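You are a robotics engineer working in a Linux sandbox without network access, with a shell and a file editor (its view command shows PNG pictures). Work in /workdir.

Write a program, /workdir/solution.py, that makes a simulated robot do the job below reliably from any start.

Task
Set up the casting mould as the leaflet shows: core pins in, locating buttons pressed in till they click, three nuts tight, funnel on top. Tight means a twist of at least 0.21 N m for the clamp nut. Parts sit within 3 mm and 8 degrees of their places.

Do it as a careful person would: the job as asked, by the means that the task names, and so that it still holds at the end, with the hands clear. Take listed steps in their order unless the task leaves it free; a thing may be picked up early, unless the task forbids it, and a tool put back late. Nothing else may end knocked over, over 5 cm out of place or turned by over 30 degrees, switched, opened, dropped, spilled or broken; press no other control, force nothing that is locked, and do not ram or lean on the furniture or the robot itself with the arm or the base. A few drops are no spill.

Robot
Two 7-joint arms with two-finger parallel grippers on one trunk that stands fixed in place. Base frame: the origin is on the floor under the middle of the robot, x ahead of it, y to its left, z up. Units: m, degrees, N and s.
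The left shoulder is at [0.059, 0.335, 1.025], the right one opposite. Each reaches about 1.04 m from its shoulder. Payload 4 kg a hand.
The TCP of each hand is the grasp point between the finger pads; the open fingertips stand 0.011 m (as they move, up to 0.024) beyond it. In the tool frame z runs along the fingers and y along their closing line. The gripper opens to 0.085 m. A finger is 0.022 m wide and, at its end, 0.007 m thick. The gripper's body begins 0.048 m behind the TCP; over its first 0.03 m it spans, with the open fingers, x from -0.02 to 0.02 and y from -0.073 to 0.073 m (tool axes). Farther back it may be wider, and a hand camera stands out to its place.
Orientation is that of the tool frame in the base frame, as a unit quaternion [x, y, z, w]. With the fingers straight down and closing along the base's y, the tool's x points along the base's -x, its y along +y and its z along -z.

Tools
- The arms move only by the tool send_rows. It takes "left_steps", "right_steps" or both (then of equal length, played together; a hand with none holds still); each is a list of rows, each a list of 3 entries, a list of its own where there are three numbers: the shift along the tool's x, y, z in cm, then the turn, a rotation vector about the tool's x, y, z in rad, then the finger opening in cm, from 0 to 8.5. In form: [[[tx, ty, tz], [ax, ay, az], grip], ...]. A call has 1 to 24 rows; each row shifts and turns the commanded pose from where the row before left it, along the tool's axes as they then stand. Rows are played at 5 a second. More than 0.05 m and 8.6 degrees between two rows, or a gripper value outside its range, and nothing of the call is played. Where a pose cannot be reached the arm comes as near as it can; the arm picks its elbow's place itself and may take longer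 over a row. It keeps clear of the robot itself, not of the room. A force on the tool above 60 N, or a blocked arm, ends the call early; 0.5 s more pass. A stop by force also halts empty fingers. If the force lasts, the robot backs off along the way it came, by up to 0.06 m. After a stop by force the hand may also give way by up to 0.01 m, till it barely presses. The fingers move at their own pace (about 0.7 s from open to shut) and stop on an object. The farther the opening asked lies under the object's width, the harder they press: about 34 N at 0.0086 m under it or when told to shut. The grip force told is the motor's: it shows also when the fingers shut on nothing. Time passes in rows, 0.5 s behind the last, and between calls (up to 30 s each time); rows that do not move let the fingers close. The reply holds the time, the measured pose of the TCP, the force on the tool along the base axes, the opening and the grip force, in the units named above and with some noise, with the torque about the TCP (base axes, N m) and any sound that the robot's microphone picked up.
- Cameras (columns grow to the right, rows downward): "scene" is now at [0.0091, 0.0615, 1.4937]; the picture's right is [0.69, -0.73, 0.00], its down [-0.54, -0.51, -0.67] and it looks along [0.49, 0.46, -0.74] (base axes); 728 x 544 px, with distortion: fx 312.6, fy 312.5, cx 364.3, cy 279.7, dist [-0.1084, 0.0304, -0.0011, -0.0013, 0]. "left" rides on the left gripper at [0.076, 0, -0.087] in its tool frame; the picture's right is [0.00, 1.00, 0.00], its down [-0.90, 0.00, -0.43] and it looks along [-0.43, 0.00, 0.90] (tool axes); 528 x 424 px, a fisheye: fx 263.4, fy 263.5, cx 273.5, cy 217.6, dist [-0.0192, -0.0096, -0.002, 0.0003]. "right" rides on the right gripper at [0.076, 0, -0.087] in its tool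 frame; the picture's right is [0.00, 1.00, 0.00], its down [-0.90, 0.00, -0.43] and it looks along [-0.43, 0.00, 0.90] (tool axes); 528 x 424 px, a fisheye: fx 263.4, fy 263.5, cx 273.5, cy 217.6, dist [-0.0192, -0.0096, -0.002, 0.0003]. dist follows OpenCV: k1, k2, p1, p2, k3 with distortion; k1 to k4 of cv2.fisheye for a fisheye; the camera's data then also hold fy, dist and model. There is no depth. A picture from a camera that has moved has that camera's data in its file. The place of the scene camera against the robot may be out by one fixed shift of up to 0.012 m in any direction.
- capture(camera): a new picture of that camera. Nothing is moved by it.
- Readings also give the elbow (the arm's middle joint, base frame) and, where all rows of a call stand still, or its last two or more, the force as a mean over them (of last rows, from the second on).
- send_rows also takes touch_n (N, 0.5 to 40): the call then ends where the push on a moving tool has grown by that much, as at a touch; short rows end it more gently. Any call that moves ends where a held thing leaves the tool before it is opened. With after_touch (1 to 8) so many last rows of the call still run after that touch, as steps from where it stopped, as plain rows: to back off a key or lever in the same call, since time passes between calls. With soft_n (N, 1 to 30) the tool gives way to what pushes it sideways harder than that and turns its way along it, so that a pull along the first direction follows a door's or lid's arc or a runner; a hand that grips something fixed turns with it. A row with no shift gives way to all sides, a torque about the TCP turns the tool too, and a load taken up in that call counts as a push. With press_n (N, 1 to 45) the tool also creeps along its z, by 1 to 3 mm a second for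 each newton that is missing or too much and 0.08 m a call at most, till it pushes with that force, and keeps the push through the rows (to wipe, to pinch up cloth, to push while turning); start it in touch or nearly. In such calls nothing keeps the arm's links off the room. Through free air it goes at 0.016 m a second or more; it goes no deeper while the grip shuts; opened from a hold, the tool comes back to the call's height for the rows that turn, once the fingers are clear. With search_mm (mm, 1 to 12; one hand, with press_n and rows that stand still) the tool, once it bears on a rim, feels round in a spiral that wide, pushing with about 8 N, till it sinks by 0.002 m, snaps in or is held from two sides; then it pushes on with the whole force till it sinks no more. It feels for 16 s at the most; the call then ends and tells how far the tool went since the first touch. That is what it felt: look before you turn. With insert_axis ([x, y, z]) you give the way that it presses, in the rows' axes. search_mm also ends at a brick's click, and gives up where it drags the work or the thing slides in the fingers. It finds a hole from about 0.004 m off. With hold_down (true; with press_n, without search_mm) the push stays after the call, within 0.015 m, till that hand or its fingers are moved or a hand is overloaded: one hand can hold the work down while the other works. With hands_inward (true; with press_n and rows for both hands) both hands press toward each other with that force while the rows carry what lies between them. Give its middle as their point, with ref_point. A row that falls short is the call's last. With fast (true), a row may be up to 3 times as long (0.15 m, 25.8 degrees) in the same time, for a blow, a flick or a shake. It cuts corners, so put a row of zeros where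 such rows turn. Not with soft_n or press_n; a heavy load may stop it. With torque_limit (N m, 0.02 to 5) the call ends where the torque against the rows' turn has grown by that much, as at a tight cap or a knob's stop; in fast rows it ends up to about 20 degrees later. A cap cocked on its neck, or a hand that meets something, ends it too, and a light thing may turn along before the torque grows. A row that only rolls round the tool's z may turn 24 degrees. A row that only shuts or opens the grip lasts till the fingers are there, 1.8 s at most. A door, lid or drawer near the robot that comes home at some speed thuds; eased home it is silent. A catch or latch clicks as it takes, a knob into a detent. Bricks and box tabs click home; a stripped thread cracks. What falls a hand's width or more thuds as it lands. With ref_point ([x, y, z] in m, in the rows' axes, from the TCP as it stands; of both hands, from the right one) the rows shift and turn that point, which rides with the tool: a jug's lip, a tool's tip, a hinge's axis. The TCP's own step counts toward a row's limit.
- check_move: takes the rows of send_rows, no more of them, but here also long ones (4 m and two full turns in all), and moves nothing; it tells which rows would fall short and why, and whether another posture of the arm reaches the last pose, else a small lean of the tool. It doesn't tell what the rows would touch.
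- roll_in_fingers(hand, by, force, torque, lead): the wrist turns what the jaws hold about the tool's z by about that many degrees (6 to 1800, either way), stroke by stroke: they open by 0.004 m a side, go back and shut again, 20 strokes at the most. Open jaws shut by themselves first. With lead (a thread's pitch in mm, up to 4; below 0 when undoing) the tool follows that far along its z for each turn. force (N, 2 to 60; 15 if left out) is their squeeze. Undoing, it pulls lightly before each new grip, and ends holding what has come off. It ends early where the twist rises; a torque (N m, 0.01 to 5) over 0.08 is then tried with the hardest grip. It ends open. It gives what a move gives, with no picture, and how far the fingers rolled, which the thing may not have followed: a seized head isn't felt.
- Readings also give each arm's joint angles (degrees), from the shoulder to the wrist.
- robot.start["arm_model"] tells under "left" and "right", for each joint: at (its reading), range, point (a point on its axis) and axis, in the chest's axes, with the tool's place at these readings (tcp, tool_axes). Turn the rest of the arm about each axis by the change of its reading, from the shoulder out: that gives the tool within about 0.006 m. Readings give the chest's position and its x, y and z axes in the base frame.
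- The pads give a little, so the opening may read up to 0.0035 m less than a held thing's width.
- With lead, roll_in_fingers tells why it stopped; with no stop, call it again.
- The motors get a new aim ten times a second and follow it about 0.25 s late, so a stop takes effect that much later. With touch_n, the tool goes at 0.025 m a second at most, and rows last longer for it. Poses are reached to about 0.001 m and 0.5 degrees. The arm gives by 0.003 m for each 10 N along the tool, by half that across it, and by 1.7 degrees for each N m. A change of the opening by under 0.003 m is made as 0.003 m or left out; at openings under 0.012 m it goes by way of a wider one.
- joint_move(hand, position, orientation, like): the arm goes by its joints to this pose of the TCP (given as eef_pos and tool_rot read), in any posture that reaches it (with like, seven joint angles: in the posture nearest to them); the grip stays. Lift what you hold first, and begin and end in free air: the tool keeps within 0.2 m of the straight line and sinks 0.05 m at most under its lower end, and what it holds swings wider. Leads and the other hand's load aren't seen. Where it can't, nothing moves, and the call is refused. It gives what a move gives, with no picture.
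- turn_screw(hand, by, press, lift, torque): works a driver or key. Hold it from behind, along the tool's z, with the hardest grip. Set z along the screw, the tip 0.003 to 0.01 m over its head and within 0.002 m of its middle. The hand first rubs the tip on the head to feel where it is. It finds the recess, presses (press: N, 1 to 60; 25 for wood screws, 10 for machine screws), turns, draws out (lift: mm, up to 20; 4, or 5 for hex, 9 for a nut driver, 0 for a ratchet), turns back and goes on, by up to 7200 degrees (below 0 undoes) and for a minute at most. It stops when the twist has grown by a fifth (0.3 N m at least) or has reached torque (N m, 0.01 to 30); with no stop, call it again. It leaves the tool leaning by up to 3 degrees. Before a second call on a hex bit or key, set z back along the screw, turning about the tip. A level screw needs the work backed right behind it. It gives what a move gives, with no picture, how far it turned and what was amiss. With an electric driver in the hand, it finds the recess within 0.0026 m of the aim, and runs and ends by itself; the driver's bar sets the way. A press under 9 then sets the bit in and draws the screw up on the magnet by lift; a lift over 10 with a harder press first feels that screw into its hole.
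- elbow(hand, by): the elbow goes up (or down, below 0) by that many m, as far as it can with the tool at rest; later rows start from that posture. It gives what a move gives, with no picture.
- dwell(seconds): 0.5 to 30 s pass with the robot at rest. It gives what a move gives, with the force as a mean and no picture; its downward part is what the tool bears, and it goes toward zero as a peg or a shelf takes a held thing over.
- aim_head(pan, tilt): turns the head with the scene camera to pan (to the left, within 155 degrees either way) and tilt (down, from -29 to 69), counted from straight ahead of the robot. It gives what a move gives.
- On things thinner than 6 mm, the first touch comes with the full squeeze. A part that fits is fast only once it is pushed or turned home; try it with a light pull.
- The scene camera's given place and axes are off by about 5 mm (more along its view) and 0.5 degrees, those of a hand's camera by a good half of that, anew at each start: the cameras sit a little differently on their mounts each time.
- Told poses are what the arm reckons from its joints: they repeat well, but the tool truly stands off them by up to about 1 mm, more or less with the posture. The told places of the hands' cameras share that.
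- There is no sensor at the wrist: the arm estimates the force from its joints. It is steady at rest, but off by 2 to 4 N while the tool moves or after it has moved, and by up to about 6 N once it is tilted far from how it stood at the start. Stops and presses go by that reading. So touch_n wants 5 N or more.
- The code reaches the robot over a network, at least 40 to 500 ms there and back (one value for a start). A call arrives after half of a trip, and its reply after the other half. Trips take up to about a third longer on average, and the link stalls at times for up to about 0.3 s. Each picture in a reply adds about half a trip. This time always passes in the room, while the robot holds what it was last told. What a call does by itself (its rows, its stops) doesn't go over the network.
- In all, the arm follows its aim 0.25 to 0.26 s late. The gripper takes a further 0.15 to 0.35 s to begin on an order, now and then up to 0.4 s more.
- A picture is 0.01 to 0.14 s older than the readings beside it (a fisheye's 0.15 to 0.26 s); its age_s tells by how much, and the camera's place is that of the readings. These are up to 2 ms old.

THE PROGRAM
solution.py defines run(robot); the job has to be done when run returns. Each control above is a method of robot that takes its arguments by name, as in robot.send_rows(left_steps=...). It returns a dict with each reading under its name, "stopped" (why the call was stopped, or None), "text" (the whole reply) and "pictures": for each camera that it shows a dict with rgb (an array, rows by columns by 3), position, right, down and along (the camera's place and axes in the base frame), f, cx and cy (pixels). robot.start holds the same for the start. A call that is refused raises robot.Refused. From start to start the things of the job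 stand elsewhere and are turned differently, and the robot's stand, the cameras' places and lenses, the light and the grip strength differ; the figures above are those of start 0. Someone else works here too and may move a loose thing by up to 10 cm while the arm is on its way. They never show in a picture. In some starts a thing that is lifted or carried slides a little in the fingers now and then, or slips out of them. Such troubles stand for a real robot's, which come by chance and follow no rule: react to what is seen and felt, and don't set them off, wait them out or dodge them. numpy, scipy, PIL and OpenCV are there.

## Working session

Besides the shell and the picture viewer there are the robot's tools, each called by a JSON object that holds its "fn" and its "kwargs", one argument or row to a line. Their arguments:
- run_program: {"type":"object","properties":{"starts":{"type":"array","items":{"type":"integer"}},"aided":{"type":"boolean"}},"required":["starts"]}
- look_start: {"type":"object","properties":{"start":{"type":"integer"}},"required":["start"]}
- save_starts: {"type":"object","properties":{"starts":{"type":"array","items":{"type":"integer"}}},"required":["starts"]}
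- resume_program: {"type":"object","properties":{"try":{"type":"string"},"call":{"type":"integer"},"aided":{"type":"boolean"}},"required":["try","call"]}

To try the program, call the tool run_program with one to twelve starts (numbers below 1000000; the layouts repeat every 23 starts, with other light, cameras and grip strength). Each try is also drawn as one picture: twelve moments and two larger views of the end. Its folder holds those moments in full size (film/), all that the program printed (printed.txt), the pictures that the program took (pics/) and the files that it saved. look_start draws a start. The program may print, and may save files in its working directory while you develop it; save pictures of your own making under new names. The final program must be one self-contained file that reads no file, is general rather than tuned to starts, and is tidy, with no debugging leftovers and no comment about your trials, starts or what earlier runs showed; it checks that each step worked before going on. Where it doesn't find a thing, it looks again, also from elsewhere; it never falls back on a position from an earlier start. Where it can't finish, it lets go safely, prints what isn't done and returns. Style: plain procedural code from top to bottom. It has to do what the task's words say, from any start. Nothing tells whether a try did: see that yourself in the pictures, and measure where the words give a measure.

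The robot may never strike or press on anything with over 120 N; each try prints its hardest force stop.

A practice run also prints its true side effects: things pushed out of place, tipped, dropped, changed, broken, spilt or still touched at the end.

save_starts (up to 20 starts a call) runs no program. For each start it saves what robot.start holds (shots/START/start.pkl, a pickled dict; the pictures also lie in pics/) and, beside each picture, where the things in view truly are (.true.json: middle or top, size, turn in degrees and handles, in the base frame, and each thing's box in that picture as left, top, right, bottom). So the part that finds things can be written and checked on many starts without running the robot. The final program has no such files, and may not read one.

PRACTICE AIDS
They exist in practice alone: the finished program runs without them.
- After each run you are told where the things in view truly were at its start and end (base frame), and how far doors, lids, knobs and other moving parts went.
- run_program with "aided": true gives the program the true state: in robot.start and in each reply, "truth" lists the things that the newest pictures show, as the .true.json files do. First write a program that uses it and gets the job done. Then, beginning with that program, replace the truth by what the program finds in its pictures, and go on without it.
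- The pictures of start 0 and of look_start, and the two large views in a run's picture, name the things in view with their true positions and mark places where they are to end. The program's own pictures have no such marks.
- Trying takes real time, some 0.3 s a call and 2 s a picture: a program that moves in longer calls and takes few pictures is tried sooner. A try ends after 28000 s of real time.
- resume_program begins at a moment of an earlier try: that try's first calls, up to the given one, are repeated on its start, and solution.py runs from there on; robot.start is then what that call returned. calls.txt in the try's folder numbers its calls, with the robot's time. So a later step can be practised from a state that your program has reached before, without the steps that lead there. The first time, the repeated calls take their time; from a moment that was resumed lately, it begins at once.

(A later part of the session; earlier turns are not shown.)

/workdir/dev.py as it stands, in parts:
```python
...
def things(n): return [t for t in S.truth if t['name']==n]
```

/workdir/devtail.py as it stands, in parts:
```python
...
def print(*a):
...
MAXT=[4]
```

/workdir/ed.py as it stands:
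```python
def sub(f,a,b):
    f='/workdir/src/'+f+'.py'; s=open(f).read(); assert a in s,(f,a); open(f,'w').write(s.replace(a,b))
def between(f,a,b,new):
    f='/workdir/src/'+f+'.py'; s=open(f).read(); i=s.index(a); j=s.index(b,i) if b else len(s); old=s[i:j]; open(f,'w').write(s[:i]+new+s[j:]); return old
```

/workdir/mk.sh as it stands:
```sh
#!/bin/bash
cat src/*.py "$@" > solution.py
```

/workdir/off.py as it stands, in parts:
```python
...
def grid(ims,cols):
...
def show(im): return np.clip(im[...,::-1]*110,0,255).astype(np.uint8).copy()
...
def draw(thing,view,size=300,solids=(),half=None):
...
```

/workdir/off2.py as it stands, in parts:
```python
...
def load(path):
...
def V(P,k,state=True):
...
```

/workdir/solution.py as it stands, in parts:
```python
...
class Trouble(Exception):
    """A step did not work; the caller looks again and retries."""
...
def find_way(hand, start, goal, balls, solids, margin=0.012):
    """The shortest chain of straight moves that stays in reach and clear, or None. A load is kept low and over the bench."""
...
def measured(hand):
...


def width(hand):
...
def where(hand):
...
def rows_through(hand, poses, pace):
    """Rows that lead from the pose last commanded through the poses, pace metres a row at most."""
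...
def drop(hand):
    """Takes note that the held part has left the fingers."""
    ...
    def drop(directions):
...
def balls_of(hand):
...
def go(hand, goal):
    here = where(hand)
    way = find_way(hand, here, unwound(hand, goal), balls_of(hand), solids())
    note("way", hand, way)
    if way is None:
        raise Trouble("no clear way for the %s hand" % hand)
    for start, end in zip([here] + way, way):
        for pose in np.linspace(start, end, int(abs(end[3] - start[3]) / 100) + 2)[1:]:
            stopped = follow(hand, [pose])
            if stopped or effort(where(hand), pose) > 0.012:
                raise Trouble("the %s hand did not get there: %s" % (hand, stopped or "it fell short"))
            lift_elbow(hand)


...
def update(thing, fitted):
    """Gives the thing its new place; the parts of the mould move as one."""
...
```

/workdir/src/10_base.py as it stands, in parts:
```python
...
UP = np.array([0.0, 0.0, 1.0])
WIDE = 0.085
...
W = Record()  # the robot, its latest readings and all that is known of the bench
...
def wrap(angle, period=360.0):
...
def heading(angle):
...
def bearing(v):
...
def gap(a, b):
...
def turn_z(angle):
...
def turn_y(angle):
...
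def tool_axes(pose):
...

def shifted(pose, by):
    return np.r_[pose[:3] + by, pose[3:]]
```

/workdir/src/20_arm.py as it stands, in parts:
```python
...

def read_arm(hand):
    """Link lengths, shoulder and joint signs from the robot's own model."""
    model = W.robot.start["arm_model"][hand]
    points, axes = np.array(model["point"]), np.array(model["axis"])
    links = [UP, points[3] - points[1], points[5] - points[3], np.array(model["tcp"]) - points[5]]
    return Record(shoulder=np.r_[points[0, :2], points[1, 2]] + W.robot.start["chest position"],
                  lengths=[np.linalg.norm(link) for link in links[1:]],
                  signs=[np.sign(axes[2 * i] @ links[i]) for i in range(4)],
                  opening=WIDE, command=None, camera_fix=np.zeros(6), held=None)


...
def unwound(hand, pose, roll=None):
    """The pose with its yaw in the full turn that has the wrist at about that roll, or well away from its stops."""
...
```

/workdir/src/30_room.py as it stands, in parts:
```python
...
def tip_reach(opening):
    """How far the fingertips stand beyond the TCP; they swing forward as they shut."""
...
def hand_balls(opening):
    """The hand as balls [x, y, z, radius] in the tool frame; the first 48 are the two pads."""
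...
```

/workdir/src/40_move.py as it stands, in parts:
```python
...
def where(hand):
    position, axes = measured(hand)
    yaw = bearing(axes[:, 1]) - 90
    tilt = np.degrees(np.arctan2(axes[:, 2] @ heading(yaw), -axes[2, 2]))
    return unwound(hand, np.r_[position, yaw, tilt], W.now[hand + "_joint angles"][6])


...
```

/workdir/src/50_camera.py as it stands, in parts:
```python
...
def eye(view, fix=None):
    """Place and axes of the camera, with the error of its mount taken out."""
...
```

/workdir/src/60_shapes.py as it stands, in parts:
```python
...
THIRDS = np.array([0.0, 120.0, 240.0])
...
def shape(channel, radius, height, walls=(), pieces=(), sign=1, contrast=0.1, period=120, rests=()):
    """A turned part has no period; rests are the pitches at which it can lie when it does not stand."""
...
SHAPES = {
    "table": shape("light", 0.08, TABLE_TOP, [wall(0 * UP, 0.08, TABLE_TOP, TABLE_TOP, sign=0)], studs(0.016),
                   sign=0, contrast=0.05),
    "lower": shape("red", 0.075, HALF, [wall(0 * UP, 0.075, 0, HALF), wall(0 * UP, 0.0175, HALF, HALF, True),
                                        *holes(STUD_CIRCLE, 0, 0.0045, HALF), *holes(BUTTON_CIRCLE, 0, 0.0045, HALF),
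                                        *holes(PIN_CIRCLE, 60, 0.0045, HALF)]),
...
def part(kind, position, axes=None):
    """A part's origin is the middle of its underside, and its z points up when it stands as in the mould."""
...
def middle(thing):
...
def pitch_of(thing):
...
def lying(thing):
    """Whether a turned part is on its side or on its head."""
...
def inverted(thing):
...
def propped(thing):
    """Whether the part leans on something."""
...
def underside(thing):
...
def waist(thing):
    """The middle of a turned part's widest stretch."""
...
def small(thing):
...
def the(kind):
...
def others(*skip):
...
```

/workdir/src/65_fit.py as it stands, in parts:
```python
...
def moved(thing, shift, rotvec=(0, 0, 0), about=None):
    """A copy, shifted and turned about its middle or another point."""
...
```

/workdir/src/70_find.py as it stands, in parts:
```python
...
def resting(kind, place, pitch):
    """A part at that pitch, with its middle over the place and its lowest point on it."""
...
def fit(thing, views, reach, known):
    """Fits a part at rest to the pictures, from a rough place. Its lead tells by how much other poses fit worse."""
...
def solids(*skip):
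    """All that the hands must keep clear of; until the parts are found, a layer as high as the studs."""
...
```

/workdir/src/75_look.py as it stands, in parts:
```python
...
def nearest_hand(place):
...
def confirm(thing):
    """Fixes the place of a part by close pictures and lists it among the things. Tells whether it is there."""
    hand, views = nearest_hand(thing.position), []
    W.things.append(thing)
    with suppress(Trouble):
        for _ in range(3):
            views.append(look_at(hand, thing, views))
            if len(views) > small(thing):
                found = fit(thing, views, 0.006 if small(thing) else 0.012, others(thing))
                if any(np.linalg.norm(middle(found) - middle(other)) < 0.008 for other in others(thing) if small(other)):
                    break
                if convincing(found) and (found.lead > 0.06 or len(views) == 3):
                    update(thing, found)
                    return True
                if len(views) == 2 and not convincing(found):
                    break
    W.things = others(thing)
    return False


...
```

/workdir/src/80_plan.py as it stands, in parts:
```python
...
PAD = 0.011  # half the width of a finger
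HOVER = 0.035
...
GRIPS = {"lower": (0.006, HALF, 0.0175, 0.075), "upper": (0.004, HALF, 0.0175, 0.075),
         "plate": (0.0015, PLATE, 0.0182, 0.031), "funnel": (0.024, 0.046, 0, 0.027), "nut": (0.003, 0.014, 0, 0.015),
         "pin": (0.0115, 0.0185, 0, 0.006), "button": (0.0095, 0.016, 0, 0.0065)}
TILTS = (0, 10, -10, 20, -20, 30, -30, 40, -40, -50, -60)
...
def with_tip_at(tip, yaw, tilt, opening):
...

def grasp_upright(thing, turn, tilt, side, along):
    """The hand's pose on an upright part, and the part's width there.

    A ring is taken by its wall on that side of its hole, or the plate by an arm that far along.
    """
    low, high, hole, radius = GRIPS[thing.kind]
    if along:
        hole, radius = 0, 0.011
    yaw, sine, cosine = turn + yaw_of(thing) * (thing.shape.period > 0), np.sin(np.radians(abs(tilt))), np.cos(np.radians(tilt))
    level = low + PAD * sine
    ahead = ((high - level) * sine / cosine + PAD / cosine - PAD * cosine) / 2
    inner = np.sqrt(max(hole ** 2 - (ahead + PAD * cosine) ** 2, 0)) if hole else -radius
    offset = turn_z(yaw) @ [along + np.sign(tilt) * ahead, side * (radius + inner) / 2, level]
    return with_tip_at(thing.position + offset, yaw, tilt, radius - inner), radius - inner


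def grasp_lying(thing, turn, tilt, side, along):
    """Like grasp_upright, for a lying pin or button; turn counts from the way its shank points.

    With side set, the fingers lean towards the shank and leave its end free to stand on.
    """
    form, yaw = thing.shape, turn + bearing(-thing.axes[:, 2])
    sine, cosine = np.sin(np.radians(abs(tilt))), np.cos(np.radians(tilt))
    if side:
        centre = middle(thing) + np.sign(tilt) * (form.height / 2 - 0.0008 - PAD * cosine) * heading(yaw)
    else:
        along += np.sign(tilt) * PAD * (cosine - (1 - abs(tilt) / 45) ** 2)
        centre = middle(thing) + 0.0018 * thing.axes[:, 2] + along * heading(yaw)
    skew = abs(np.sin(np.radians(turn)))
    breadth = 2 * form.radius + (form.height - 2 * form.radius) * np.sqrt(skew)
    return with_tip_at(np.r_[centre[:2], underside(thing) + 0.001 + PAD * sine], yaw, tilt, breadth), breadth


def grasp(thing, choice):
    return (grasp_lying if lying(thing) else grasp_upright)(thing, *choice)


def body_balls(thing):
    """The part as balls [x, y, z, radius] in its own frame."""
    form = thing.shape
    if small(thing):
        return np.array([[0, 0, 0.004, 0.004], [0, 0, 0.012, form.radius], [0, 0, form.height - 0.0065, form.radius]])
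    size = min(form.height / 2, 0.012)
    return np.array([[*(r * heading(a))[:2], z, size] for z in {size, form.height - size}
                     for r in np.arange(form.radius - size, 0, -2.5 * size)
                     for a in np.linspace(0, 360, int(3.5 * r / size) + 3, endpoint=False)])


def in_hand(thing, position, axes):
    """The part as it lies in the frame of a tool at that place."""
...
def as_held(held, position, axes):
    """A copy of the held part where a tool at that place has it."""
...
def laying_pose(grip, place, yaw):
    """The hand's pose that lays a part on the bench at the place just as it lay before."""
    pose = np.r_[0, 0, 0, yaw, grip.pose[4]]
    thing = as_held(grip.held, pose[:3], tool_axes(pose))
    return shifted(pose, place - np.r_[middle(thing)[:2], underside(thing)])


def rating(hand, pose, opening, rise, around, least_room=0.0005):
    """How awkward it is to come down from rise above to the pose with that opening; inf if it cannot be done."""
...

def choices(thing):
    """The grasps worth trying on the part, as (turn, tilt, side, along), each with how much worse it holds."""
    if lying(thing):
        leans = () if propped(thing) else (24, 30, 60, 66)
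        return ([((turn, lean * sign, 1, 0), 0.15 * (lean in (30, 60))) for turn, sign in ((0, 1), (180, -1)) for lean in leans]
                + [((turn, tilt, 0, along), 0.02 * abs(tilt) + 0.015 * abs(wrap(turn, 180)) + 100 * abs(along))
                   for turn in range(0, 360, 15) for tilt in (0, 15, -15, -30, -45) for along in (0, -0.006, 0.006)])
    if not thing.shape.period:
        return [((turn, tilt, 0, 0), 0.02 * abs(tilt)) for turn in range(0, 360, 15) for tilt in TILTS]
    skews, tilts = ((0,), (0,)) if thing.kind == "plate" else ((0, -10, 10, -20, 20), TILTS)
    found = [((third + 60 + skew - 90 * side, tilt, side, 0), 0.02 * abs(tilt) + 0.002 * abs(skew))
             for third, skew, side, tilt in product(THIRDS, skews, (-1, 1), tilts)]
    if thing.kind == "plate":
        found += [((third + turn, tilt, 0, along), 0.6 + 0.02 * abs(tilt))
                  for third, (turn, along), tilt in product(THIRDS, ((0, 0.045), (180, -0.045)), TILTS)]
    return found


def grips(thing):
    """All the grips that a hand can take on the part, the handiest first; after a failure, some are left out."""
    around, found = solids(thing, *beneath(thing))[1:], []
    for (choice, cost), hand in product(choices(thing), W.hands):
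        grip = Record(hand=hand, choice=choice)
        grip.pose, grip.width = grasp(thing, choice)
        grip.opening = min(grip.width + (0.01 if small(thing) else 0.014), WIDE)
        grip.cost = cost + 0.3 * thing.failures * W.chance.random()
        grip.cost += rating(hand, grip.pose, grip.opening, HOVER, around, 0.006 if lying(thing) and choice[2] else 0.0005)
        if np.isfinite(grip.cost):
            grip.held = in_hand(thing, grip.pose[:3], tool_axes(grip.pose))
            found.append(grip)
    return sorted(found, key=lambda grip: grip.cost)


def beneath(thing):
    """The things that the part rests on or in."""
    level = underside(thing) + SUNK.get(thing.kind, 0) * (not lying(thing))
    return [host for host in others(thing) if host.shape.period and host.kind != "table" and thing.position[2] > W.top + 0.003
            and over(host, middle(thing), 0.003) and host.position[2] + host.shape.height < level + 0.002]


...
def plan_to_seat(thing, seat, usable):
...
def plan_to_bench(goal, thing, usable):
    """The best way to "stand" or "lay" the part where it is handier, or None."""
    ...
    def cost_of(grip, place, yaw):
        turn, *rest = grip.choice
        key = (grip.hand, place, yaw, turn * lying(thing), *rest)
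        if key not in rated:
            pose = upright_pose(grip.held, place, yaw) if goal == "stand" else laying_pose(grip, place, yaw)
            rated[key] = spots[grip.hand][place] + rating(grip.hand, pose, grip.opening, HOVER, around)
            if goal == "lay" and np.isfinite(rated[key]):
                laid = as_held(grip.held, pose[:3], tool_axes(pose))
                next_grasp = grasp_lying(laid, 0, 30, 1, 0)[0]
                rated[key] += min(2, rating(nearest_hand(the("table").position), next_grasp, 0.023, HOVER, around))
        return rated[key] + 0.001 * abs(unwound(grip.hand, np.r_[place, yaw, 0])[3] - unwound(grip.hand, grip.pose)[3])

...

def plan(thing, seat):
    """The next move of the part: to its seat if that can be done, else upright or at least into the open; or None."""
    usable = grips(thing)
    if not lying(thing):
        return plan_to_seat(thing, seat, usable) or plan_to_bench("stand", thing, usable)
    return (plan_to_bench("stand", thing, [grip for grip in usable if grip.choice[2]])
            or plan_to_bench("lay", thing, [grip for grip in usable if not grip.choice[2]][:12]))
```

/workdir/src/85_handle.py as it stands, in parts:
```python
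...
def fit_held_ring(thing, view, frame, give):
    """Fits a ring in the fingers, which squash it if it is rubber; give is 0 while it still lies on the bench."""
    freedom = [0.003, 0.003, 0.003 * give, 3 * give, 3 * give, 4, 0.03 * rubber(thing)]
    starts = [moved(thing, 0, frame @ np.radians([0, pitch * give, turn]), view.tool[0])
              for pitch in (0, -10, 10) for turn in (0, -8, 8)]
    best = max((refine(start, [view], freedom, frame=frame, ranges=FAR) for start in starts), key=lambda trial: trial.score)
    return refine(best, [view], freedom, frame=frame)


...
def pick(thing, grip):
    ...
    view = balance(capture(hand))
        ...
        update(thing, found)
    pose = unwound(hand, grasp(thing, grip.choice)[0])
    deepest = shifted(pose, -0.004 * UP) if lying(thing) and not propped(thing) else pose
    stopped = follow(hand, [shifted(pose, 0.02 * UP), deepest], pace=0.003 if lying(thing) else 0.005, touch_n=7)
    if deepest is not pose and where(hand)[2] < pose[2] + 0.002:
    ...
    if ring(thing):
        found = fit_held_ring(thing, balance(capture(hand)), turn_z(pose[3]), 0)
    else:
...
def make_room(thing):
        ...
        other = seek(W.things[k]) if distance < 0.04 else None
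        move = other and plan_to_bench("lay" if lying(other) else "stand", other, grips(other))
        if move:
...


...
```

```bash
cd /workdir && cat > t_y.py <<'EOF'
from off2 import *
P=load('runs/042_start56'); ims=[]
for g in ([100,101],[124,125]):
    views=[V(P,k) for k in g]; 
    print([(P[k]['things'][-1][0],P[k]['things'][-1][1].round(3)) for k in g])
    t=part('nut',[0.837,-0.364,W.top]); known=[x for x in W.things if gap(x.position,t.position)>0.012]
    print([(x.kind,x.position.round(3)) for x in known if gap(x.position,t.position)<0.12])
    f=fit(t,views,0.012,known); print(pitch_of(f),f.score,f.lead,middle(f))
    ims+=[draw(f,v,260,half=60) for v in views]
for run,g in (('runs/042_start52',[52,53]),('runs/042_start66',[58,59])):
    P=load(run); views=[V(P,k) for k in g]; t=W.things[-1]; f=fit(t,views,0.006,others(t)); print(middle(t),pitch_of(t),[x['centre'] for x in P[g[1]]['truth'] if x['name']=='locating button'])
    ims+=[draw(f,v,260,half=60) for v in views]
cv2.imwrite('v/a.png',grid(ims,4))
EOF
python3 t_y.py
```

```text
[('nut', array([ 0.67, -0.29,  0.87])), ('nut', array([ 0.67, -0.29,  0.87]))]
[('funnel', array([ 0.77, -0.42,  0.87]))]
180.0 0.804695436228056 0.05658637927793475 [ 0.84 -0.37  0.88]
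[('nut', array([ 0.83, -0.36,  0.87])), ('nut', array([ 0.84, -0.36,  0.87]))]
[]
0.0 0.8110706847594386 0.06130892580586256 [ 0.84 -0.36  0.88]
[ 0.62 -0.35  0.88] 90.00000000000809 [[0.505, -0.214, 0.877], [0.494, -0.122, 0.877], [0.625, -0.352, 0.877]]
[ 0.46 -0.16  0.88] 89.99999999999683 [[0.646, -0.166, 0.903], [0.061, -0.575, 0.007], [0.47, -0.16, 0.877]]
```

View /workdir/v/a.png

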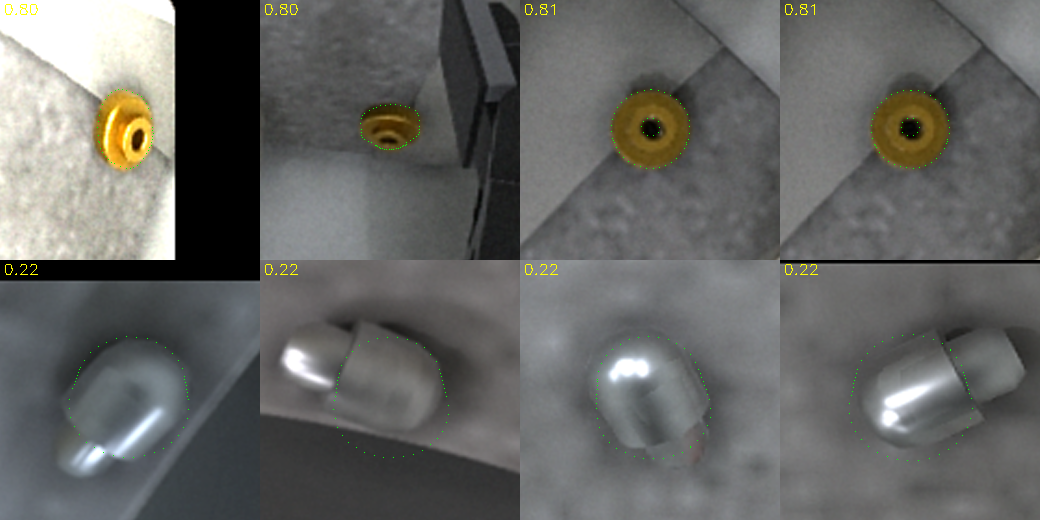

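```bash
cd /workdir && cat > t_y.py <<'EOF'
from off2 import *
P=load('runs/042_start56'); ims=[]
for k in (101,124):
    v=V(P,k); ims.append(show(v.rgb)); print(P[k]['pose'])
b=W.bench; print(b.centre,b.yaw,b.half,b.leaflet,(np.array([0.837,-0.364,0.879])-b.centre)@turn_z(b.yaw),W.arms['right'].shoulder)
cv2.imwrite('v/a.png',grid(ims,2))
EOF
python3 t_y.py
```

```text
[  0.69  -0.3    0.95 330.09  15.08]
[  0.75  -0.36   0.99 180.07 -20.04]
[ 0.76 -0.09  0.87] -135.06381124948393 [0.3 0.3] (np.float64(-0.2866045036376237), np.float64(0.1333954963623763), np.float64(0.10525039761524337)) [0.14 0.25 0.01] [ 0.06 -0.33  1.02]
```

View /workdir/v/a.png

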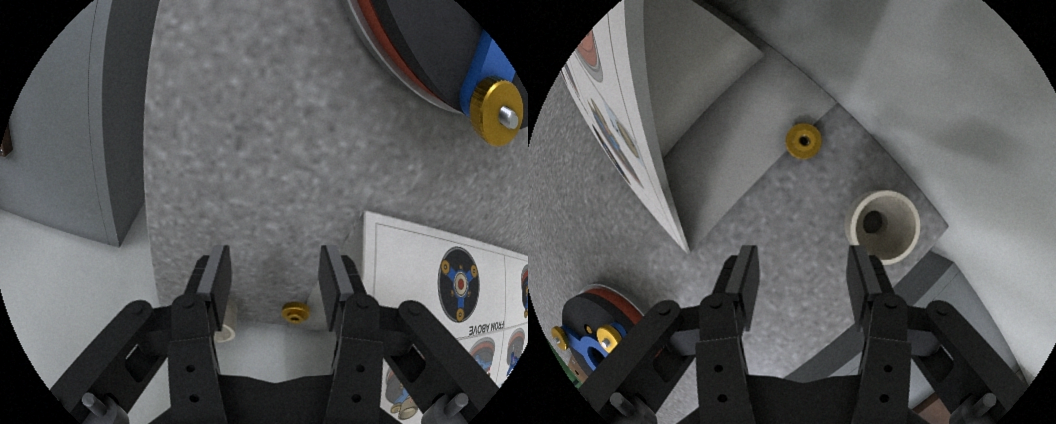

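```bash
cd /workdir && cat > p_.py <<'EOF'
from ed import *
between('80_plan','def grasp_upright','def body_balls','''def grasp_upright(thing, turn, tilt, side, along):
    """The hand's pose on an upright part, and the part's width there.

    A ring is taken by its wall on that side of its hole, or the plate by an arm that far along.
    """
    low, high, hole, radius = GRIPS[thing.kind]
    if along:
        hole, radius = 0, 0.011
    sine, cosine = np.sin(np.radians(abs(tilt))), np.cos(np.radians(tilt))
    level = low + PAD * sine
    ahead = ((high - level) * sine / cosine + PAD / cosine - PAD * cosine) / 2
    inner = np.sqrt(max(hole ** 2 - (ahead + PAD * cosine) ** 2, 0)) if hole else -radius
    frame = (thing.axes if thing.shape.period else np.eye(3)) @ turn_z(turn)
    tip = thing.position + frame @ [along + np.sign(tilt) * ahead, side * (radius + inner) / 2, level]
    return with_tip_at(tip, *yaw_and_tilt(frame @ turn_y(180 - tilt)), radius - inner), radius - inner


def grasp_lying(thing, turn, tilt, _, along):
    """Like grasp_upright, for a lying pin or button; turn counts from the way its shank points."""
    form, yaw = thing.shape, turn + bearing(-thing.axes[:, 2])
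    sine, cosine = np.sin(np.radians(abs(tilt))), np.cos(np.radians(tilt))
    along += np.sign(tilt) * PAD * (cosine - (1 - abs(tilt) / 45) ** 2)
    centre = middle(thing) + 0.0018 * thing.axes[:, 2] + along * heading(yaw)
    breadth = 2 * form.radius + (form.height - 2 * form.radius) * np.sqrt(abs(np.sin(np.radians(turn))))
    return with_tip_at(np.r_[centre[:2], underside(thing) + 0.001 + PAD * sine], yaw, tilt, breadth), breadth


def grasp_waist(thing, turn, tilt, pivot, _):
    """The deepest grasp across a toppled part that keeps the fingertips off the bench, now and once they have tilted by pivot."""
    yaw, sideways = turn + bearing(-thing.axes[:, 2]), np.linspace(-PAD, PAD, 89)
    depth = np.full(len(sideways), 0.008)
    for by in (0, pivot):
        then, lean = moved(thing, 0, np.radians(by) * heading(yaw - 90)), np.radians(tilt + by)
        room = waist(then)[2] - underside(then) - 0.0009 - PAD * abs(np.sin(lean)) + sideways * np.sin(lean)
        depth = np.minimum(depth, room / np.cos(lean))
    best = (np.minimum(depth, PAD - np.abs(sideways)) - 0.01 * np.abs(sideways)).argmax()
    tip = waist(thing) + tool_axes([0, 0, 0, yaw, tilt]) @ [-sideways[best], 0, depth[best]]
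    return with_tip_at(tip, yaw, tilt, 2 * thing.shape.radius), 2 * thing.shape.radius


def grasp(thing, choice):
    if not lying(thing):
        return grasp_upright(thing, *choice)
    return (grasp_lying if small(thing) and not inverted(thing) and not choice[2] else grasp_waist)(thing, *choice)


''')
sub('20_arm','def read_arm(hand):','def read_arm(hand):')
sub('10_base','''def shifted(pose, by):''','''def yaw_and_tilt(axes):
    yaw = bearing(axes[:, 1]) - 90
    return yaw, np.degrees(np.arctan2(axes[:, 2] @ heading(yaw), -axes[2, 2]))


def shifted(pose, by):''')
sub('40_move','''    yaw = bearing(axes[:, 1]) - 90
    tilt = np.degrees(np.arctan2(axes[:, 2] @ heading(yaw), -axes[2, 2]))
    return unwound(hand, np.r_[position, yaw, tilt], W.now''','''    return unwound(hand, np.r_[position, yaw_and_tilt(axes)], W.now''')
sub('80_plan','''    """The hand's pose that lays a part on the bench at the place just as it lay before."""
    pose = np.r_[0, 0, 0, yaw, grip.pose[4]]
''','''    """The hand's pose that lays a toppled part on the bench at the place as it lay before, but for the grip's pivot."""
    pose = np.r_[0, 0, 0, yaw, grip.pose[4] + grip.pivot]
''')
between('80_plan','def choices(thing):','def beneath','''def choices(thing):
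    """The grasps worth trying on the part, as (turn, tilt, side or pivot, along), each with how much worse it holds."""
    if lying(thing):
        turns = range(0, 360, 15) if inverted(thing) else (0, 180)
        pivot = 0 if propped(thing) and small(thing) else min(round(pitch_of(thing)), 90)
        found = [((turn, pivot * share, -pivot * np.sign(share), 0), 0.15 * (share in (0.33, -0.67)))
                 for turn in turns for share in (0.27, 0.33, -0.67, -0.73)
                 if pivot and (inverted(thing) or (share > 0) == (turn == 0))]
        if small(thing) and not inverted(thing):
            return found + [((turn, tilt, 0, along), 0.02 * abs(tilt) + 0.015 * abs(wrap(turn, 180)) + 100 * abs(along))
                            for turn in range(0, 360, 15) for tilt in (0, 15, -15, -30, -45) for along in (0, -0.006, 0.006)]
        return found + [((turn, tilt, 0, 0), 0.02 * abs(tilt)) for turn in turns for tilt in TILTS]
    if not thing.shape.period:
        return [((turn, tilt, 0, 0), 0.02 * abs(tilt)) for turn in range(0, 360, 15) for tilt in TILTS]
    skews, tilts = ((0,), (0,)) if thing.kind == "plate" else ((0, -10, 10, -20, 20), TILTS)
    found = [((third + 60 + skew - 90 * side, tilt, side, 0), 0.02 * abs(tilt) + 0.002 * abs(skew))
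             for third, skew, side, tilt in product(THIRDS, skews, (-1, 1), tilts)]
    if thing.kind == "plate":
        found += [((third + turn, tilt, 0, along), 0.6 + 0.02 * abs(tilt))
                  for third, (turn, along), tilt in product(THIRDS, ((0, 0.045), (180, -0.045)), TILTS)]
    return [(choice, cost + 8 * abs(thing.axes[2] @ heading(choice[0] + 90))) for choice, cost in found]


def grips(thing):
    """All the grips that a hand can take on the part, the handiest first; after a failure, the order is stirred."""
    around, found = solids(thing, *beneath(thing))[1:], []
    for (choice, cost), hand in product(choices(thing), W.hands):
        grip = Record(hand=hand, choice=choice, pivot=choice[2] * lying(thing))
        grip.pose, grip.width = grasp(thing, choice)
        grip.opening = min(grip.width + (0.01 if small(thing) else 0.014), WIDE)
        grip.cost = cost + 0.3 * thing.failures * W.chance.random()
        grip.cost += rating(hand, grip.pose, grip.opening, HOVER, around, 0.006 if grip.pivot else 0.0005)
        if np.isfinite(grip.cost):
            grip.held = in_hand(thing, grip.pose[:3], tool_axes(grip.pose))
            found.append(grip)
    return sorted(found, key=lambda grip: grip.cost)


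''')
sub('80_plan','next_grasp = grasp_lying(laid, 0, 30, 1, 0)[0]','next_grasp = grasp_waist(laid, 0, 30, -90, 0)[0]')
sub('80_plan','rating(nearest_hand(the("table").position), next_grasp, 0.023, HOVER, around)','rating(nearest_hand(the("table").position), next_grasp, grip.opening, HOVER, around)')
between('80_plan','def plan(thing, seat):',None,'''def plan(thing, seat):
    """The next move of the part: to its seat if that can be done, else nearer to upright or at least into the open; or None."""
    usable = grips(thing)
    if not lying(thing):
        return (None if propped(thing) else plan_to_seat(thing, seat, usable)) or plan_to_bench("stand", thing, usable)
    return (plan_to_bench("lay" if inverted(thing) else "stand", thing, [grip for grip in usable if grip.pivot])
            or plan_to_bench("lay", thing, [grip for grip in usable if not grip.pivot][:12]))
''')
sub('85_handle','''        move = other and plan_to_bench("lay" if lying(other) else "stand", other, grips(other))''','''        move = other and plan_to_bench("lay" if lying(other) else "stand", other, [grip for grip in grips(other) if not grip.pivot])''')
sub('85_handle','''    deepest = shifted(pose, -0.004 * UP) if lying(thing) and not propped(thing) else pose
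''','''    low = pose[2] + hand_balls(grip.width)[:48, :3] @ tool_axes(pose)[2] < underside(thing) + 0.0065
    deepest = shifted(pose, -0.004 * UP) if lying(thing) and low.any() and not propped(thing) else pose
''')
sub('85_handle','turn_z(pose[3]), 0)','turn_z(pose[3]), propped(thing))')
sub('85_handle','give is 0 while it still lies on the bench','give is 0 while it still lies flat')
sub('75_look','found = fit(thing, views, 0.006 if small(thing) else 0.012, others(thing))','found = fit(thing, views, 0.009 if small(thing) else 0.012, others(thing))')
EOF
python3 p_.py; cat > t_y.py <<'EOF'
from off2 import *
P=load('runs/042_start56')
for kind in ('button','pin','nut','funnel'):
    for pitch in SHAPES[kind].rests:
        t=resting(kind,np.array([0.5,0,W.top]),pitch); out=[]
        for ch,c in choices(t):
            if ch[0] in(0,180) and (ch[2] or ch[1] in (0,-45,-40)) and not ch[3] and not(inverted(t) and ch[0]):
                pose,w=grasp(t,ch); A=tool_axes(pose); tip=pose[:3]+tip_reach(w)*A[:,2]; d=(tip-waist(t))@A*1000
                low=(pose[2] + hand_balls(w)[:48, :3] @ A[2]).min()-W.top
                h=in_hand(t,pose[:3],A); q=pose.copy(); q[4]+=ch[2]; t2=as_held(h,q[:3],tool_axes(q))
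                out.append('%d/%.0f/%.0f: a%.1f b%.1f low%.1f p%.0f'%(ch[0],ch[1],ch[2],d[2],d[0],low*1000,pitch_of(t2)))
        print(kind,pitch,' | '.join(out))
EOF
python3 t_y.py
```

```text
button 90 0/24/-90: a1.2 b-0.0 low5.4 p0 | 0/30/-90: a0.6 b-0.8 low5.5 p0 | 180/-60/90: a2.5 b6.0 low5.4 p0 | 180/-66/90: a3.7 b6.8 low5.5 p0 | 0/0/0: a5.5 b0.0 low4.5 p90 | 0/-45/0: a3.9 b7.1 low5.7 p90 | 180/0/0: a5.5 b-0.0 low4.5 p90 | 180/-45/0: a3.9 b7.1 low5.7 p90
button 180 0/24/-90: a0.5 b5.3 low5.4 p90 | 0/30/-90: a-0.5 b4.2 low5.6 p90 | 0/-60/90: a-1.1 b2.2 low5.5 p90 | 0/-66/90: a-0.3 b3.2 low5.5 p90 | 0/0/0: a7.1 b0.0 low4.4 p180 | 0/-40/0: a5.1 b6.0 low5.6 p180
pin 90 0/24/-90: a1.7 b-2.5 low5.5 p0 | 0/30/-90: a1.3 b-3.0 low5.5 p0 | 180/-60/90: a3.7 b7.2 low5.4 p0 | 180/-66/90: a4.1 b7.3 low5.3 p0 | 0/0/0: a5.0 b-0.1 low4.5 p90 | 0/-45/0: a3.5 b7.4 low5.7 p90 | 180/0/0: a5.0 b0.1 low4.5 p90 | 180/-45/0: a3.6 b7.5 low5.7 p90
pin 180 0/24/-90: a2.0 b6.5 low5.4 p90 | 0/30/-90: a0.8 b5.7 low5.5 p90 | 0/-60/90: a-0.7 b0.2 low5.4 p90 | 0/-66/90: a0.1 b1.2 low5.3 p90 | 0/0/0: a8.0 b0.0 low5.4 p180 | 0/-40/0: a6.3 b4.5 low5.6 p180
nut 42 0/11/-42: a6.4 b4.5 low7.4 p0 | 0/14/-42: a6.6 b4.5 low6.7 p0 | 180/-28/42: a6.7 b-1.2 low5.6 p0 | 180/-31/42: a6.9 b-0.2 low5.7 p0 | 0/0/0: a8.0 b0.0 low8.2 p42 | 0/-40/0: a8.0 b2.2 low5.6 p42 | 180/0/0: a8.0 b0.0 low8.2 p42 | 180/-40/0: a8.0 b2.2 low5.6 p42
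nut 90 0/24/-90: a6.6 b4.3 low7.1 p0 | 0/30/-90: a6.5 b4.5 low6.1 p0 | 180/-60/90: a5.1 b-2.0 low5.5 p0 | 180/-66/90: a5.5 b-1.7 low5.3 p0 | 0/0/0: a8.0 b0.0 low10.3 p90 | 0/-40/0: a8.0 b0.0 low6.3 p90 | 180/0/0: a8.0 b0.0 low10.3 p90 | 180/-40/0: a8.0 b-0.0 low6.3 p90
nut 180 0/24/-90: a0.5 b-4.0 low5.4 p90 | 0/30/-90: a0.3 b-4.8 low5.5 p90 | 0/-60/90: a2.4 b8.5 low5.4 p90 | 0/-66/90: a2.6 b8.5 low5.3 p90 | 0/0/0: a3.3 b0.0 low4.4 p180 | 0/-40/0: a2.3 b8.5 low5.6 p180
funnel 62 0/17/-62: a8.0 b0.0 low23.0 p0 | 0/20/-62: a8.0 b0.0 low22.6 p0 | 180/-42/62: a8.0 b-0.0 low21.0 p0 | 180/-45/62: a8.0 b0.0 low20.9 p0 | 0/0/0: a8.0 b0.0 low25.1 p62 | 0/-40/0: a8.0 b0.0 low21.1 p62 | 180/0/0: a8.0 b0.0 low25.1 p62 | 180/-40/0: a8.0 b0.0 low21.1 p62
funnel 90 0/24/-90: a8.0 b0.0 low19.7 p0 | 0/30/-90: a8.0 b-0.0 low19.2 p0 | 180/-60/90: a8.0 b-0.0 low18.0 p0 | 180/-66/90: a8.0 b0.0 low18.0 p0 | 0/0/0: a8.0 b0.0 low22.5 p90 | 0/-40/0: a8.0 b0.0 low18.5 p90 | 180/0/0: a8.0 b0.0 low22.5 p90 | 180/-40/0: a8.0 b0.0 low18.5 p90
funnel 180 0/24/-90: a8.0 b-1.8 low5.4 p90 | 0/30/-90: a8.0 b-2.7 low5.6 p90 | 0/-60/90: a8.0 b3.0 low5.6 p90 | 0/-66/90: a8.0 b2.5 low5.3 p90 | 0/0/0: a8.0 b0.0 low7.5 p180 | 0/-40/0: a7.8 b3.0 low5.6 p180
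```

```bash
cd /workdir && cat > p_.py <<'EOF'
from ed import *
between('80_plan','        turns = range(0, 360, 15) if inverted','        if small(thing) and not inverted(thing):','''        turns = range(0, 360, 15) if inverted(thing) else (0, 180)
        pivot = min(round(pitch_of(thing)), 72 if small(thing) and inverted(thing) else 90)
        found = [(choice, cost) for lean, cost in ((min(0.85 * pivot, 66), 0), (0.67 * pivot, 0.15)) for turn in turns
                 for choice, fits in (((turn, pivot - lean, -pivot, 0), turn == 0), ((turn, -lean, pivot, 0), turn == 180))
                 if (fits or inverted(thing)) and not (propped(thing) and small(thing))]
''')
between('85_handle','    low = pose[2] + hand_balls','    stopped = follow','''    tips = pose[2] + tool_axes(pose)[2] @ [-np.sign(pose[4]) * -PAD, 0, tip_reach(grip.width)]
    deepest = shifted(pose, -0.004 * UP) if lying(thing) and not propped(thing) and tips < underside(thing) + 0.0012 else pose
''')
sub('85_handle','[-np.sign(pose[4]) * -PAD, 0,','[np.sign(pose[4]) * PAD, 0,')
EOF
python3 p_.py; cat > e24.py <<'EOF'

# fault injection
import random
FI=Record(rng=None,done={},kinds=('lower','upper','plate','nut','funnel'),skip=('pin','button'),p=1.0,most=1,part=None)
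_go=go
def go(hand,goal):
    arm=W.arms[hand]
    if FI.rng is None: FI.rng=random.Random(int(sum(W.robot.start['left_joint angles'])*1000)+SEED)
    if arm.held and arm.held.thing.kind in FI.kinds and FI.done.get(FI.part,0)<FI.most and FI.rng.random()<FI.p:
        FI.done[FI.part]=FI.done.get(FI.part,0)+1
        way=find_way(hand,where(hand),unwound(hand,goal),balls_of(hand),solids())
        if way:
            rows=rows_through(hand,way,0.015); f=FI.rng.uniform(0.05,0.35) if FI.rng.random()<0.5 else FI.rng.uniform(0.35,0.9)
            k=max(1,int(len(rows)*f)); rows=rows[:k+3]
            for r in rows[k:]: r[2]=min(8.5,100*width(hand)+2)
            for first in range(0,len(rows),24):
                W.now.update(W.robot.send_rows(**{hand+'_steps':rows[first:first+24]})); CALLS[0]+=1
            arm.command=measured(hand); arm.opening=rows[-1][2]/100
            t=drop(hand); print('Injected',t.kind,'f%.2f'%f,where(hand)*[1e3,1e3,1e3,1,1],'call',CALLS[0]+1)
            raise Trouble('injected slip')
    _go(hand,goal)
_install2=install
def install(kind,index):
    FI.part=(kind,index); TROUBLES[0]=0
    if kind in FI.skip: return
    try: _install2(kind,index)
    except SystemError:
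        print('Gave up',kind,index)
        if kind not in('nut','funnel','pin','button'): raise
MAXT[0]=4; SEED=0
EOF
./mk.sh devtail.py e24.py; python3 -c "
exec(open('solution.py').read()); print(tool_axes([0,0,0,0,24])[2], tool_axes([0,0,0,0,-24])[2])"; python3 t_y.py | cut -c1-170 | grep -E "^(button|pin) 180|nut 42"
```

```text
button 180 0/11/-72: a4.1 b5.7 low4.9 p108 | 0/-61/72: a3.7 b5.0 low5.5 p108 | 0/24/-72: a1.4 b3.5 low5.4 p108 | 0/-48/72: a1.2 b2.8 low5.8 p108 | 0/0/0: a7.1 b0.0 low4.4
pin 180 0/11/-72: a4.8 b6.5 low6.0 p108 | 0/-61/72: a3.7 b3.0 low5.6 p108 | 0/24/-72: a2.7 b5.3 low5.4 p108 | 0/-48/72: a1.8 b0.5 low5.6 p108 | 0/0/0: a8.0 b0.0 low5.4 p1
nut 42 0/6/-42: a6.4 b4.8 low8.4 p0 | 180/-36/42: a7.5 b1.5 low5.7 p0 | 0/14/-42: a6.6 b4.5 low6.7 p0 | 180/-28/42: a6.7 b-1.2 low5.6 p0 | 0/0/0: a8.0 b0.0 low8.2 p42 | 0
```

{"fn": "run_program", "kwargs": {
  "starts": [2,9,13],
  "aided": true
}}

```text
start 2: the program ran to its end; ended at 838 s after 337 calls; force stops 0; side effects: none; picture: runs/049_start2/film.png
truly, at the start (base frame, m): mould table middle [0.619, -0.138, 0.907], turned -135.0 degrees; lower mould half middle [0.668, 0.053, 0.878], turned -115.0 degrees; core pin middle [0.89, 0.078, 0.882], turned -139.0 degrees; core pin middle [0.458, -0.138, 0.882], turned -109.0 degrees; core pin middle [0.428, -0.122, 0.882], turned 105.0 degrees; upper mould half middle [0.801, -0.065, 0.878], turned -150.0 degrees; clamp plate middle [0.776, 0.193, 0.874], turned -137.0 degrees; pouring funnel middle [0.725, -0.366, 0.893], turned -35.0 degrees; locating button middle [0.512, -0.199, 0.877], turned 21.0 degrees; locating button middle [0.398, -0.102, 0.877], turned 97.0 degrees; locating button middle [0.49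, -0.094, 0.888], turned -135.0 degrees; clamp nut middle [0.438, -0.043, 0.877], turned -55.0 degrees; clamp nut middle [0.599, -0.282, 0.877], turned -67.0 degrees; clamp nut middle [0.708, -0.273, 0.877], turned -55.0 degrees
truly, at the end (base frame, m): mould table middle [0.619, -0.138, 0.907], turned -135.0 degrees; lower mould half middle [0.621, -0.105, 0.933], turned 155.0 degrees; core pin middle [0.89, 0.078, 0.882], turned -139.0 degrees; core pin middle [0.458, -0.138, 0.882], turned -109.0 degrees; core pin middle [0.428, -0.122, 0.882], turned 105.0 degrees; upper mould half middle [0.801, -0.065, 0.878], turned -150.0 degrees; clamp plate middle [0.776, 0.193, 0.874], turned -137.0 degrees; pouring funnel middle [0.725, -0.366, 0.893], turned -35.0 degrees; locating button middle [0.512, -0.199, 0.877], turned 21.0 degrees; locating button middle [0.398, -0.102, 0.877], turned 97.0 degrees; locating button middle [0.49, -0.094, 0.888], turned -135.0 degrees; clamp nut middle [0.438, -0.043, 0.877], turned -55.0 degrees; clamp nut middle [0.599, -0.282, 0.877], turned -67.0 degrees; clamp nut middle [0.708, -0.273, 0.877], turned -55.0 degrees; leaflet middle [0.955, -0.177, 1.003], turned -135.0 degrees; top drawer middle [0.723, -0.044, 0.738], slid to 0.0 (shut 0.0, open 0.445)
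truly, parts that move: top drawer slides from 0 (shut) to 445 (open) mm: 0 at the start, 0 to 0 on the way, 0 at the end; second drawer slides from 0 (shut) to 445 (open) mm: 0 at the start, 0 to 0 on the way, 0 at the end
Injected lower f0.70 [642.5 -76.4 983.5 144.3  -9.8] call 121
lower 1: injected slip
lower 1: no loose lower was where it had been seen
lower 1: no loose lower was where it had been seen
lower 1: no loose lower was where it had been seen
lower 1: no loose lower was where it had been seen
Gave up lower 0

start 9: the program ran to its end; ended at 702 s after 329 calls; force stops 0; side effects: none; picture: runs/049_start9/film.png
truly, at the start (base frame, m): mould table middle [0.599, -0.121, 0.907], turned -134.0 degrees; lower mould half middle [0.668, 0.053, 0.878], turned -115.0 degrees; core pin middle [0.435, -0.112, 0.882], turned -11.0 degrees; core pin middle [0.49, -0.001, 0.882], turned 38.0 degrees; core pin middle [0.396, -0.078, 0.882], turned 83.0 degrees; upper mould half middle [0.801, -0.065, 0.878], turned -150.0 degrees; clamp plate middle [0.787, 0.21, 0.874], turned 36.0 degrees; pouring funnel middle [0.641, -0.261, 0.893], turned -135.0 degrees; locating button middle [0.679, -0.223, 0.877], turned 141.0 degrees; locating button middle [0.428, -0.054, 0.877], turned 86.0 degrees; locating button middle [0.487, -0.172, 0.877], turned -127.0 degrees; clamp nut middle [0.723, -0.308, 0.877], turned -26.0 degrees; clamp nut middle [0.75, -0.389, 0.877], turned -34.0 degrees; clamp nut middle [0.663, -0.342, 0.877], turned 92.0 degrees
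truly, at the end (base frame, m): mould table middle [0.599, -0.121, 0.907], turned -134.0 degrees; lower mould half middle [0.633, -0.031, 0.926], turned -127.0 degrees; core pin middle [0.435, -0.112, 0.882], turned -11.0 degrees; core pin middle [0.49, -0.001, 0.882], turned 38.0 degrees; core pin middle [0.396, -0.078, 0.882], turned 83.0 degrees; upper mould half middle [0.801, -0.065, 0.878], turned -150.0 degrees; clamp plate middle [0.787, 0.21, 0.874], turned 36.0 degrees; pouring funnel middle [0.641, -0.261, 0.893], turned -135.0 degrees; locating button middle [0.679, -0.223, 0.877], turned 141.0 degrees; locating button middle [0.428, -0.054, 0.877], turned 86.0 degrees; locating button middle [0.487, -0.172, 0.877], turned -127.0 degrees; clamp nut middle [0.723, -0.308, 0.877], turned -26.0 degrees; clamp nut middle [0.75, -0.389, 0.877], turned -34.0 degrees; clamp nut middle [0.663, -0.342, 0.877], turned 92.0 degrees; leaflet middle [0.955, -0.177, 1.003], turned -135.0 degrees; top drawer middle [0.723, -0.044, 0.738], slid to 0.0 (shut 0.0, open 0.445)
truly, parts that move: top drawer slides from 0 (shut) to 445 (open) mm: 0 at the start, 0 to 0 on the way, 0 at the end; second drawer slides from 0 (shut) to 445 (open) mm: 0 at the start, 0 to 0 on the way, 0 at the end
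Injected lower f0.59 [610.6 -17.4 985.6 211.  -10.3] call 127
lower 1: injected slip
lower 1: no loose lower was where it had been seen
lower 1: no loose lower was where it had been seen
lower 1: no loose lower was where it had been seen
lower 1: no loose lower was where it had been seen
Gave up lower 0

start 13: the program ran to its end; ended at 1022 s after 522 calls; force stops 0; side effects: none; picture: runs/049_start13/film.png
truly, at the start (base frame, m): mould table middle [0.612, -0.139, 0.907], turned -134.0 degrees; lower mould half middle [0.668, 0.053, 0.878], turned -115.0 degrees; core pin middle [0.695, -0.252, 0.882], turned 53.0 degrees; core pin middle [0.531, -0.207, 0.882], turned -121.0 degrees; core pin middle [0.476, -0.168, 0.882], turned -78.0 degrees; upper mould half middle [0.801, -0.065, 0.878], turned -150.0 degrees; clamp plate middle [0.777, 0.166, 0.874], turned -124.0 degrees; pouring funnel middle [0.625, -0.294, 0.893], turned -137.0 degrees; locating button middle [0.411, -0.094, 0.877], turned 42.0 degrees; locating button middle [0.471, -0.008, 0.877], turned 95.0 degrees; locating button middle [0.485, -0.216, 0.877], turned -57.0 degrees; clamp nut middle [0.671, -0.385, 0.877], turned -50.0 degrees; clamp nut middle [0.746, -0.206, 0.877], turned 136.0 degrees; clamp nut middle [0.757, -0.42, 0.877], turned 70.0 degrees
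truly, at the end (base frame, m): mould table middle [0.612, -0.139, 0.907], turned -134.0 degrees; lower mould half middle [0.611, -0.139, 0.892], turned 106.0 degrees; core pin middle [0.695, -0.252, 0.882], turned 53.0 degrees; core pin middle [0.531, -0.207, 0.882], turned -121.0 degrees; core pin middle [0.476, -0.168, 0.882], turned -78.0 degrees; upper mould half middle [0.701, -0.105, 0.901], turned -149.0 degrees; clamp plate middle [0.777, 0.166, 0.874], turned -124.0 degrees; pouring funnel middle [0.625, -0.294, 0.893], turned -137.0 degrees; locating button middle [0.411, -0.094, 0.877], turned 42.0 degrees; locating button middle [0.471, -0.008, 0.877], turned 95.0 degrees; locating button middle [0.485, -0.216, 0.877], turned -57.0 degrees; clamp nut middle [0.671, -0.385, 0.877], turned -50.0 degrees; clamp nut middle [0.746, -0.206, 0.877], turned 136.0 degrees; clamp nut middle [0.757, -0.42, 0.877], turned 70.0 degrees; leaflet middle [0.955, -0.177, 1.003], turned -135.0 degrees; top drawer middle [0.723, -0.044, 0.738], slid to 0.0 (shut 0.0, open 0.445)
truly, parts that move: top drawer slides from 0 (shut) to 445 (open) mm: 0 at the start, 0 to 0 on the way, 0 at the end; second drawer slides from 0 (shut) to 445 (open) mm: 0 at the start, 0 to 0 on the way, 0 at the end
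Injected lower f0.15 [640.9  -8.1 974.8 186.4 -10.2] call 117
lower 1: injected slip
lower 1: the lower slipped out of the fingers
Injected upper f0.28 [676.5 -77.8 984.4 210.  -19.6] call 248
upper 1: injected slip
upper 1: no loose upper was where it had been seen
upper 1: no loose upper was where it had been seen
upper 1: no loose upper was where it had been seen
upper 1: no loose upper was where it had been seen
Gave up upper 0
```

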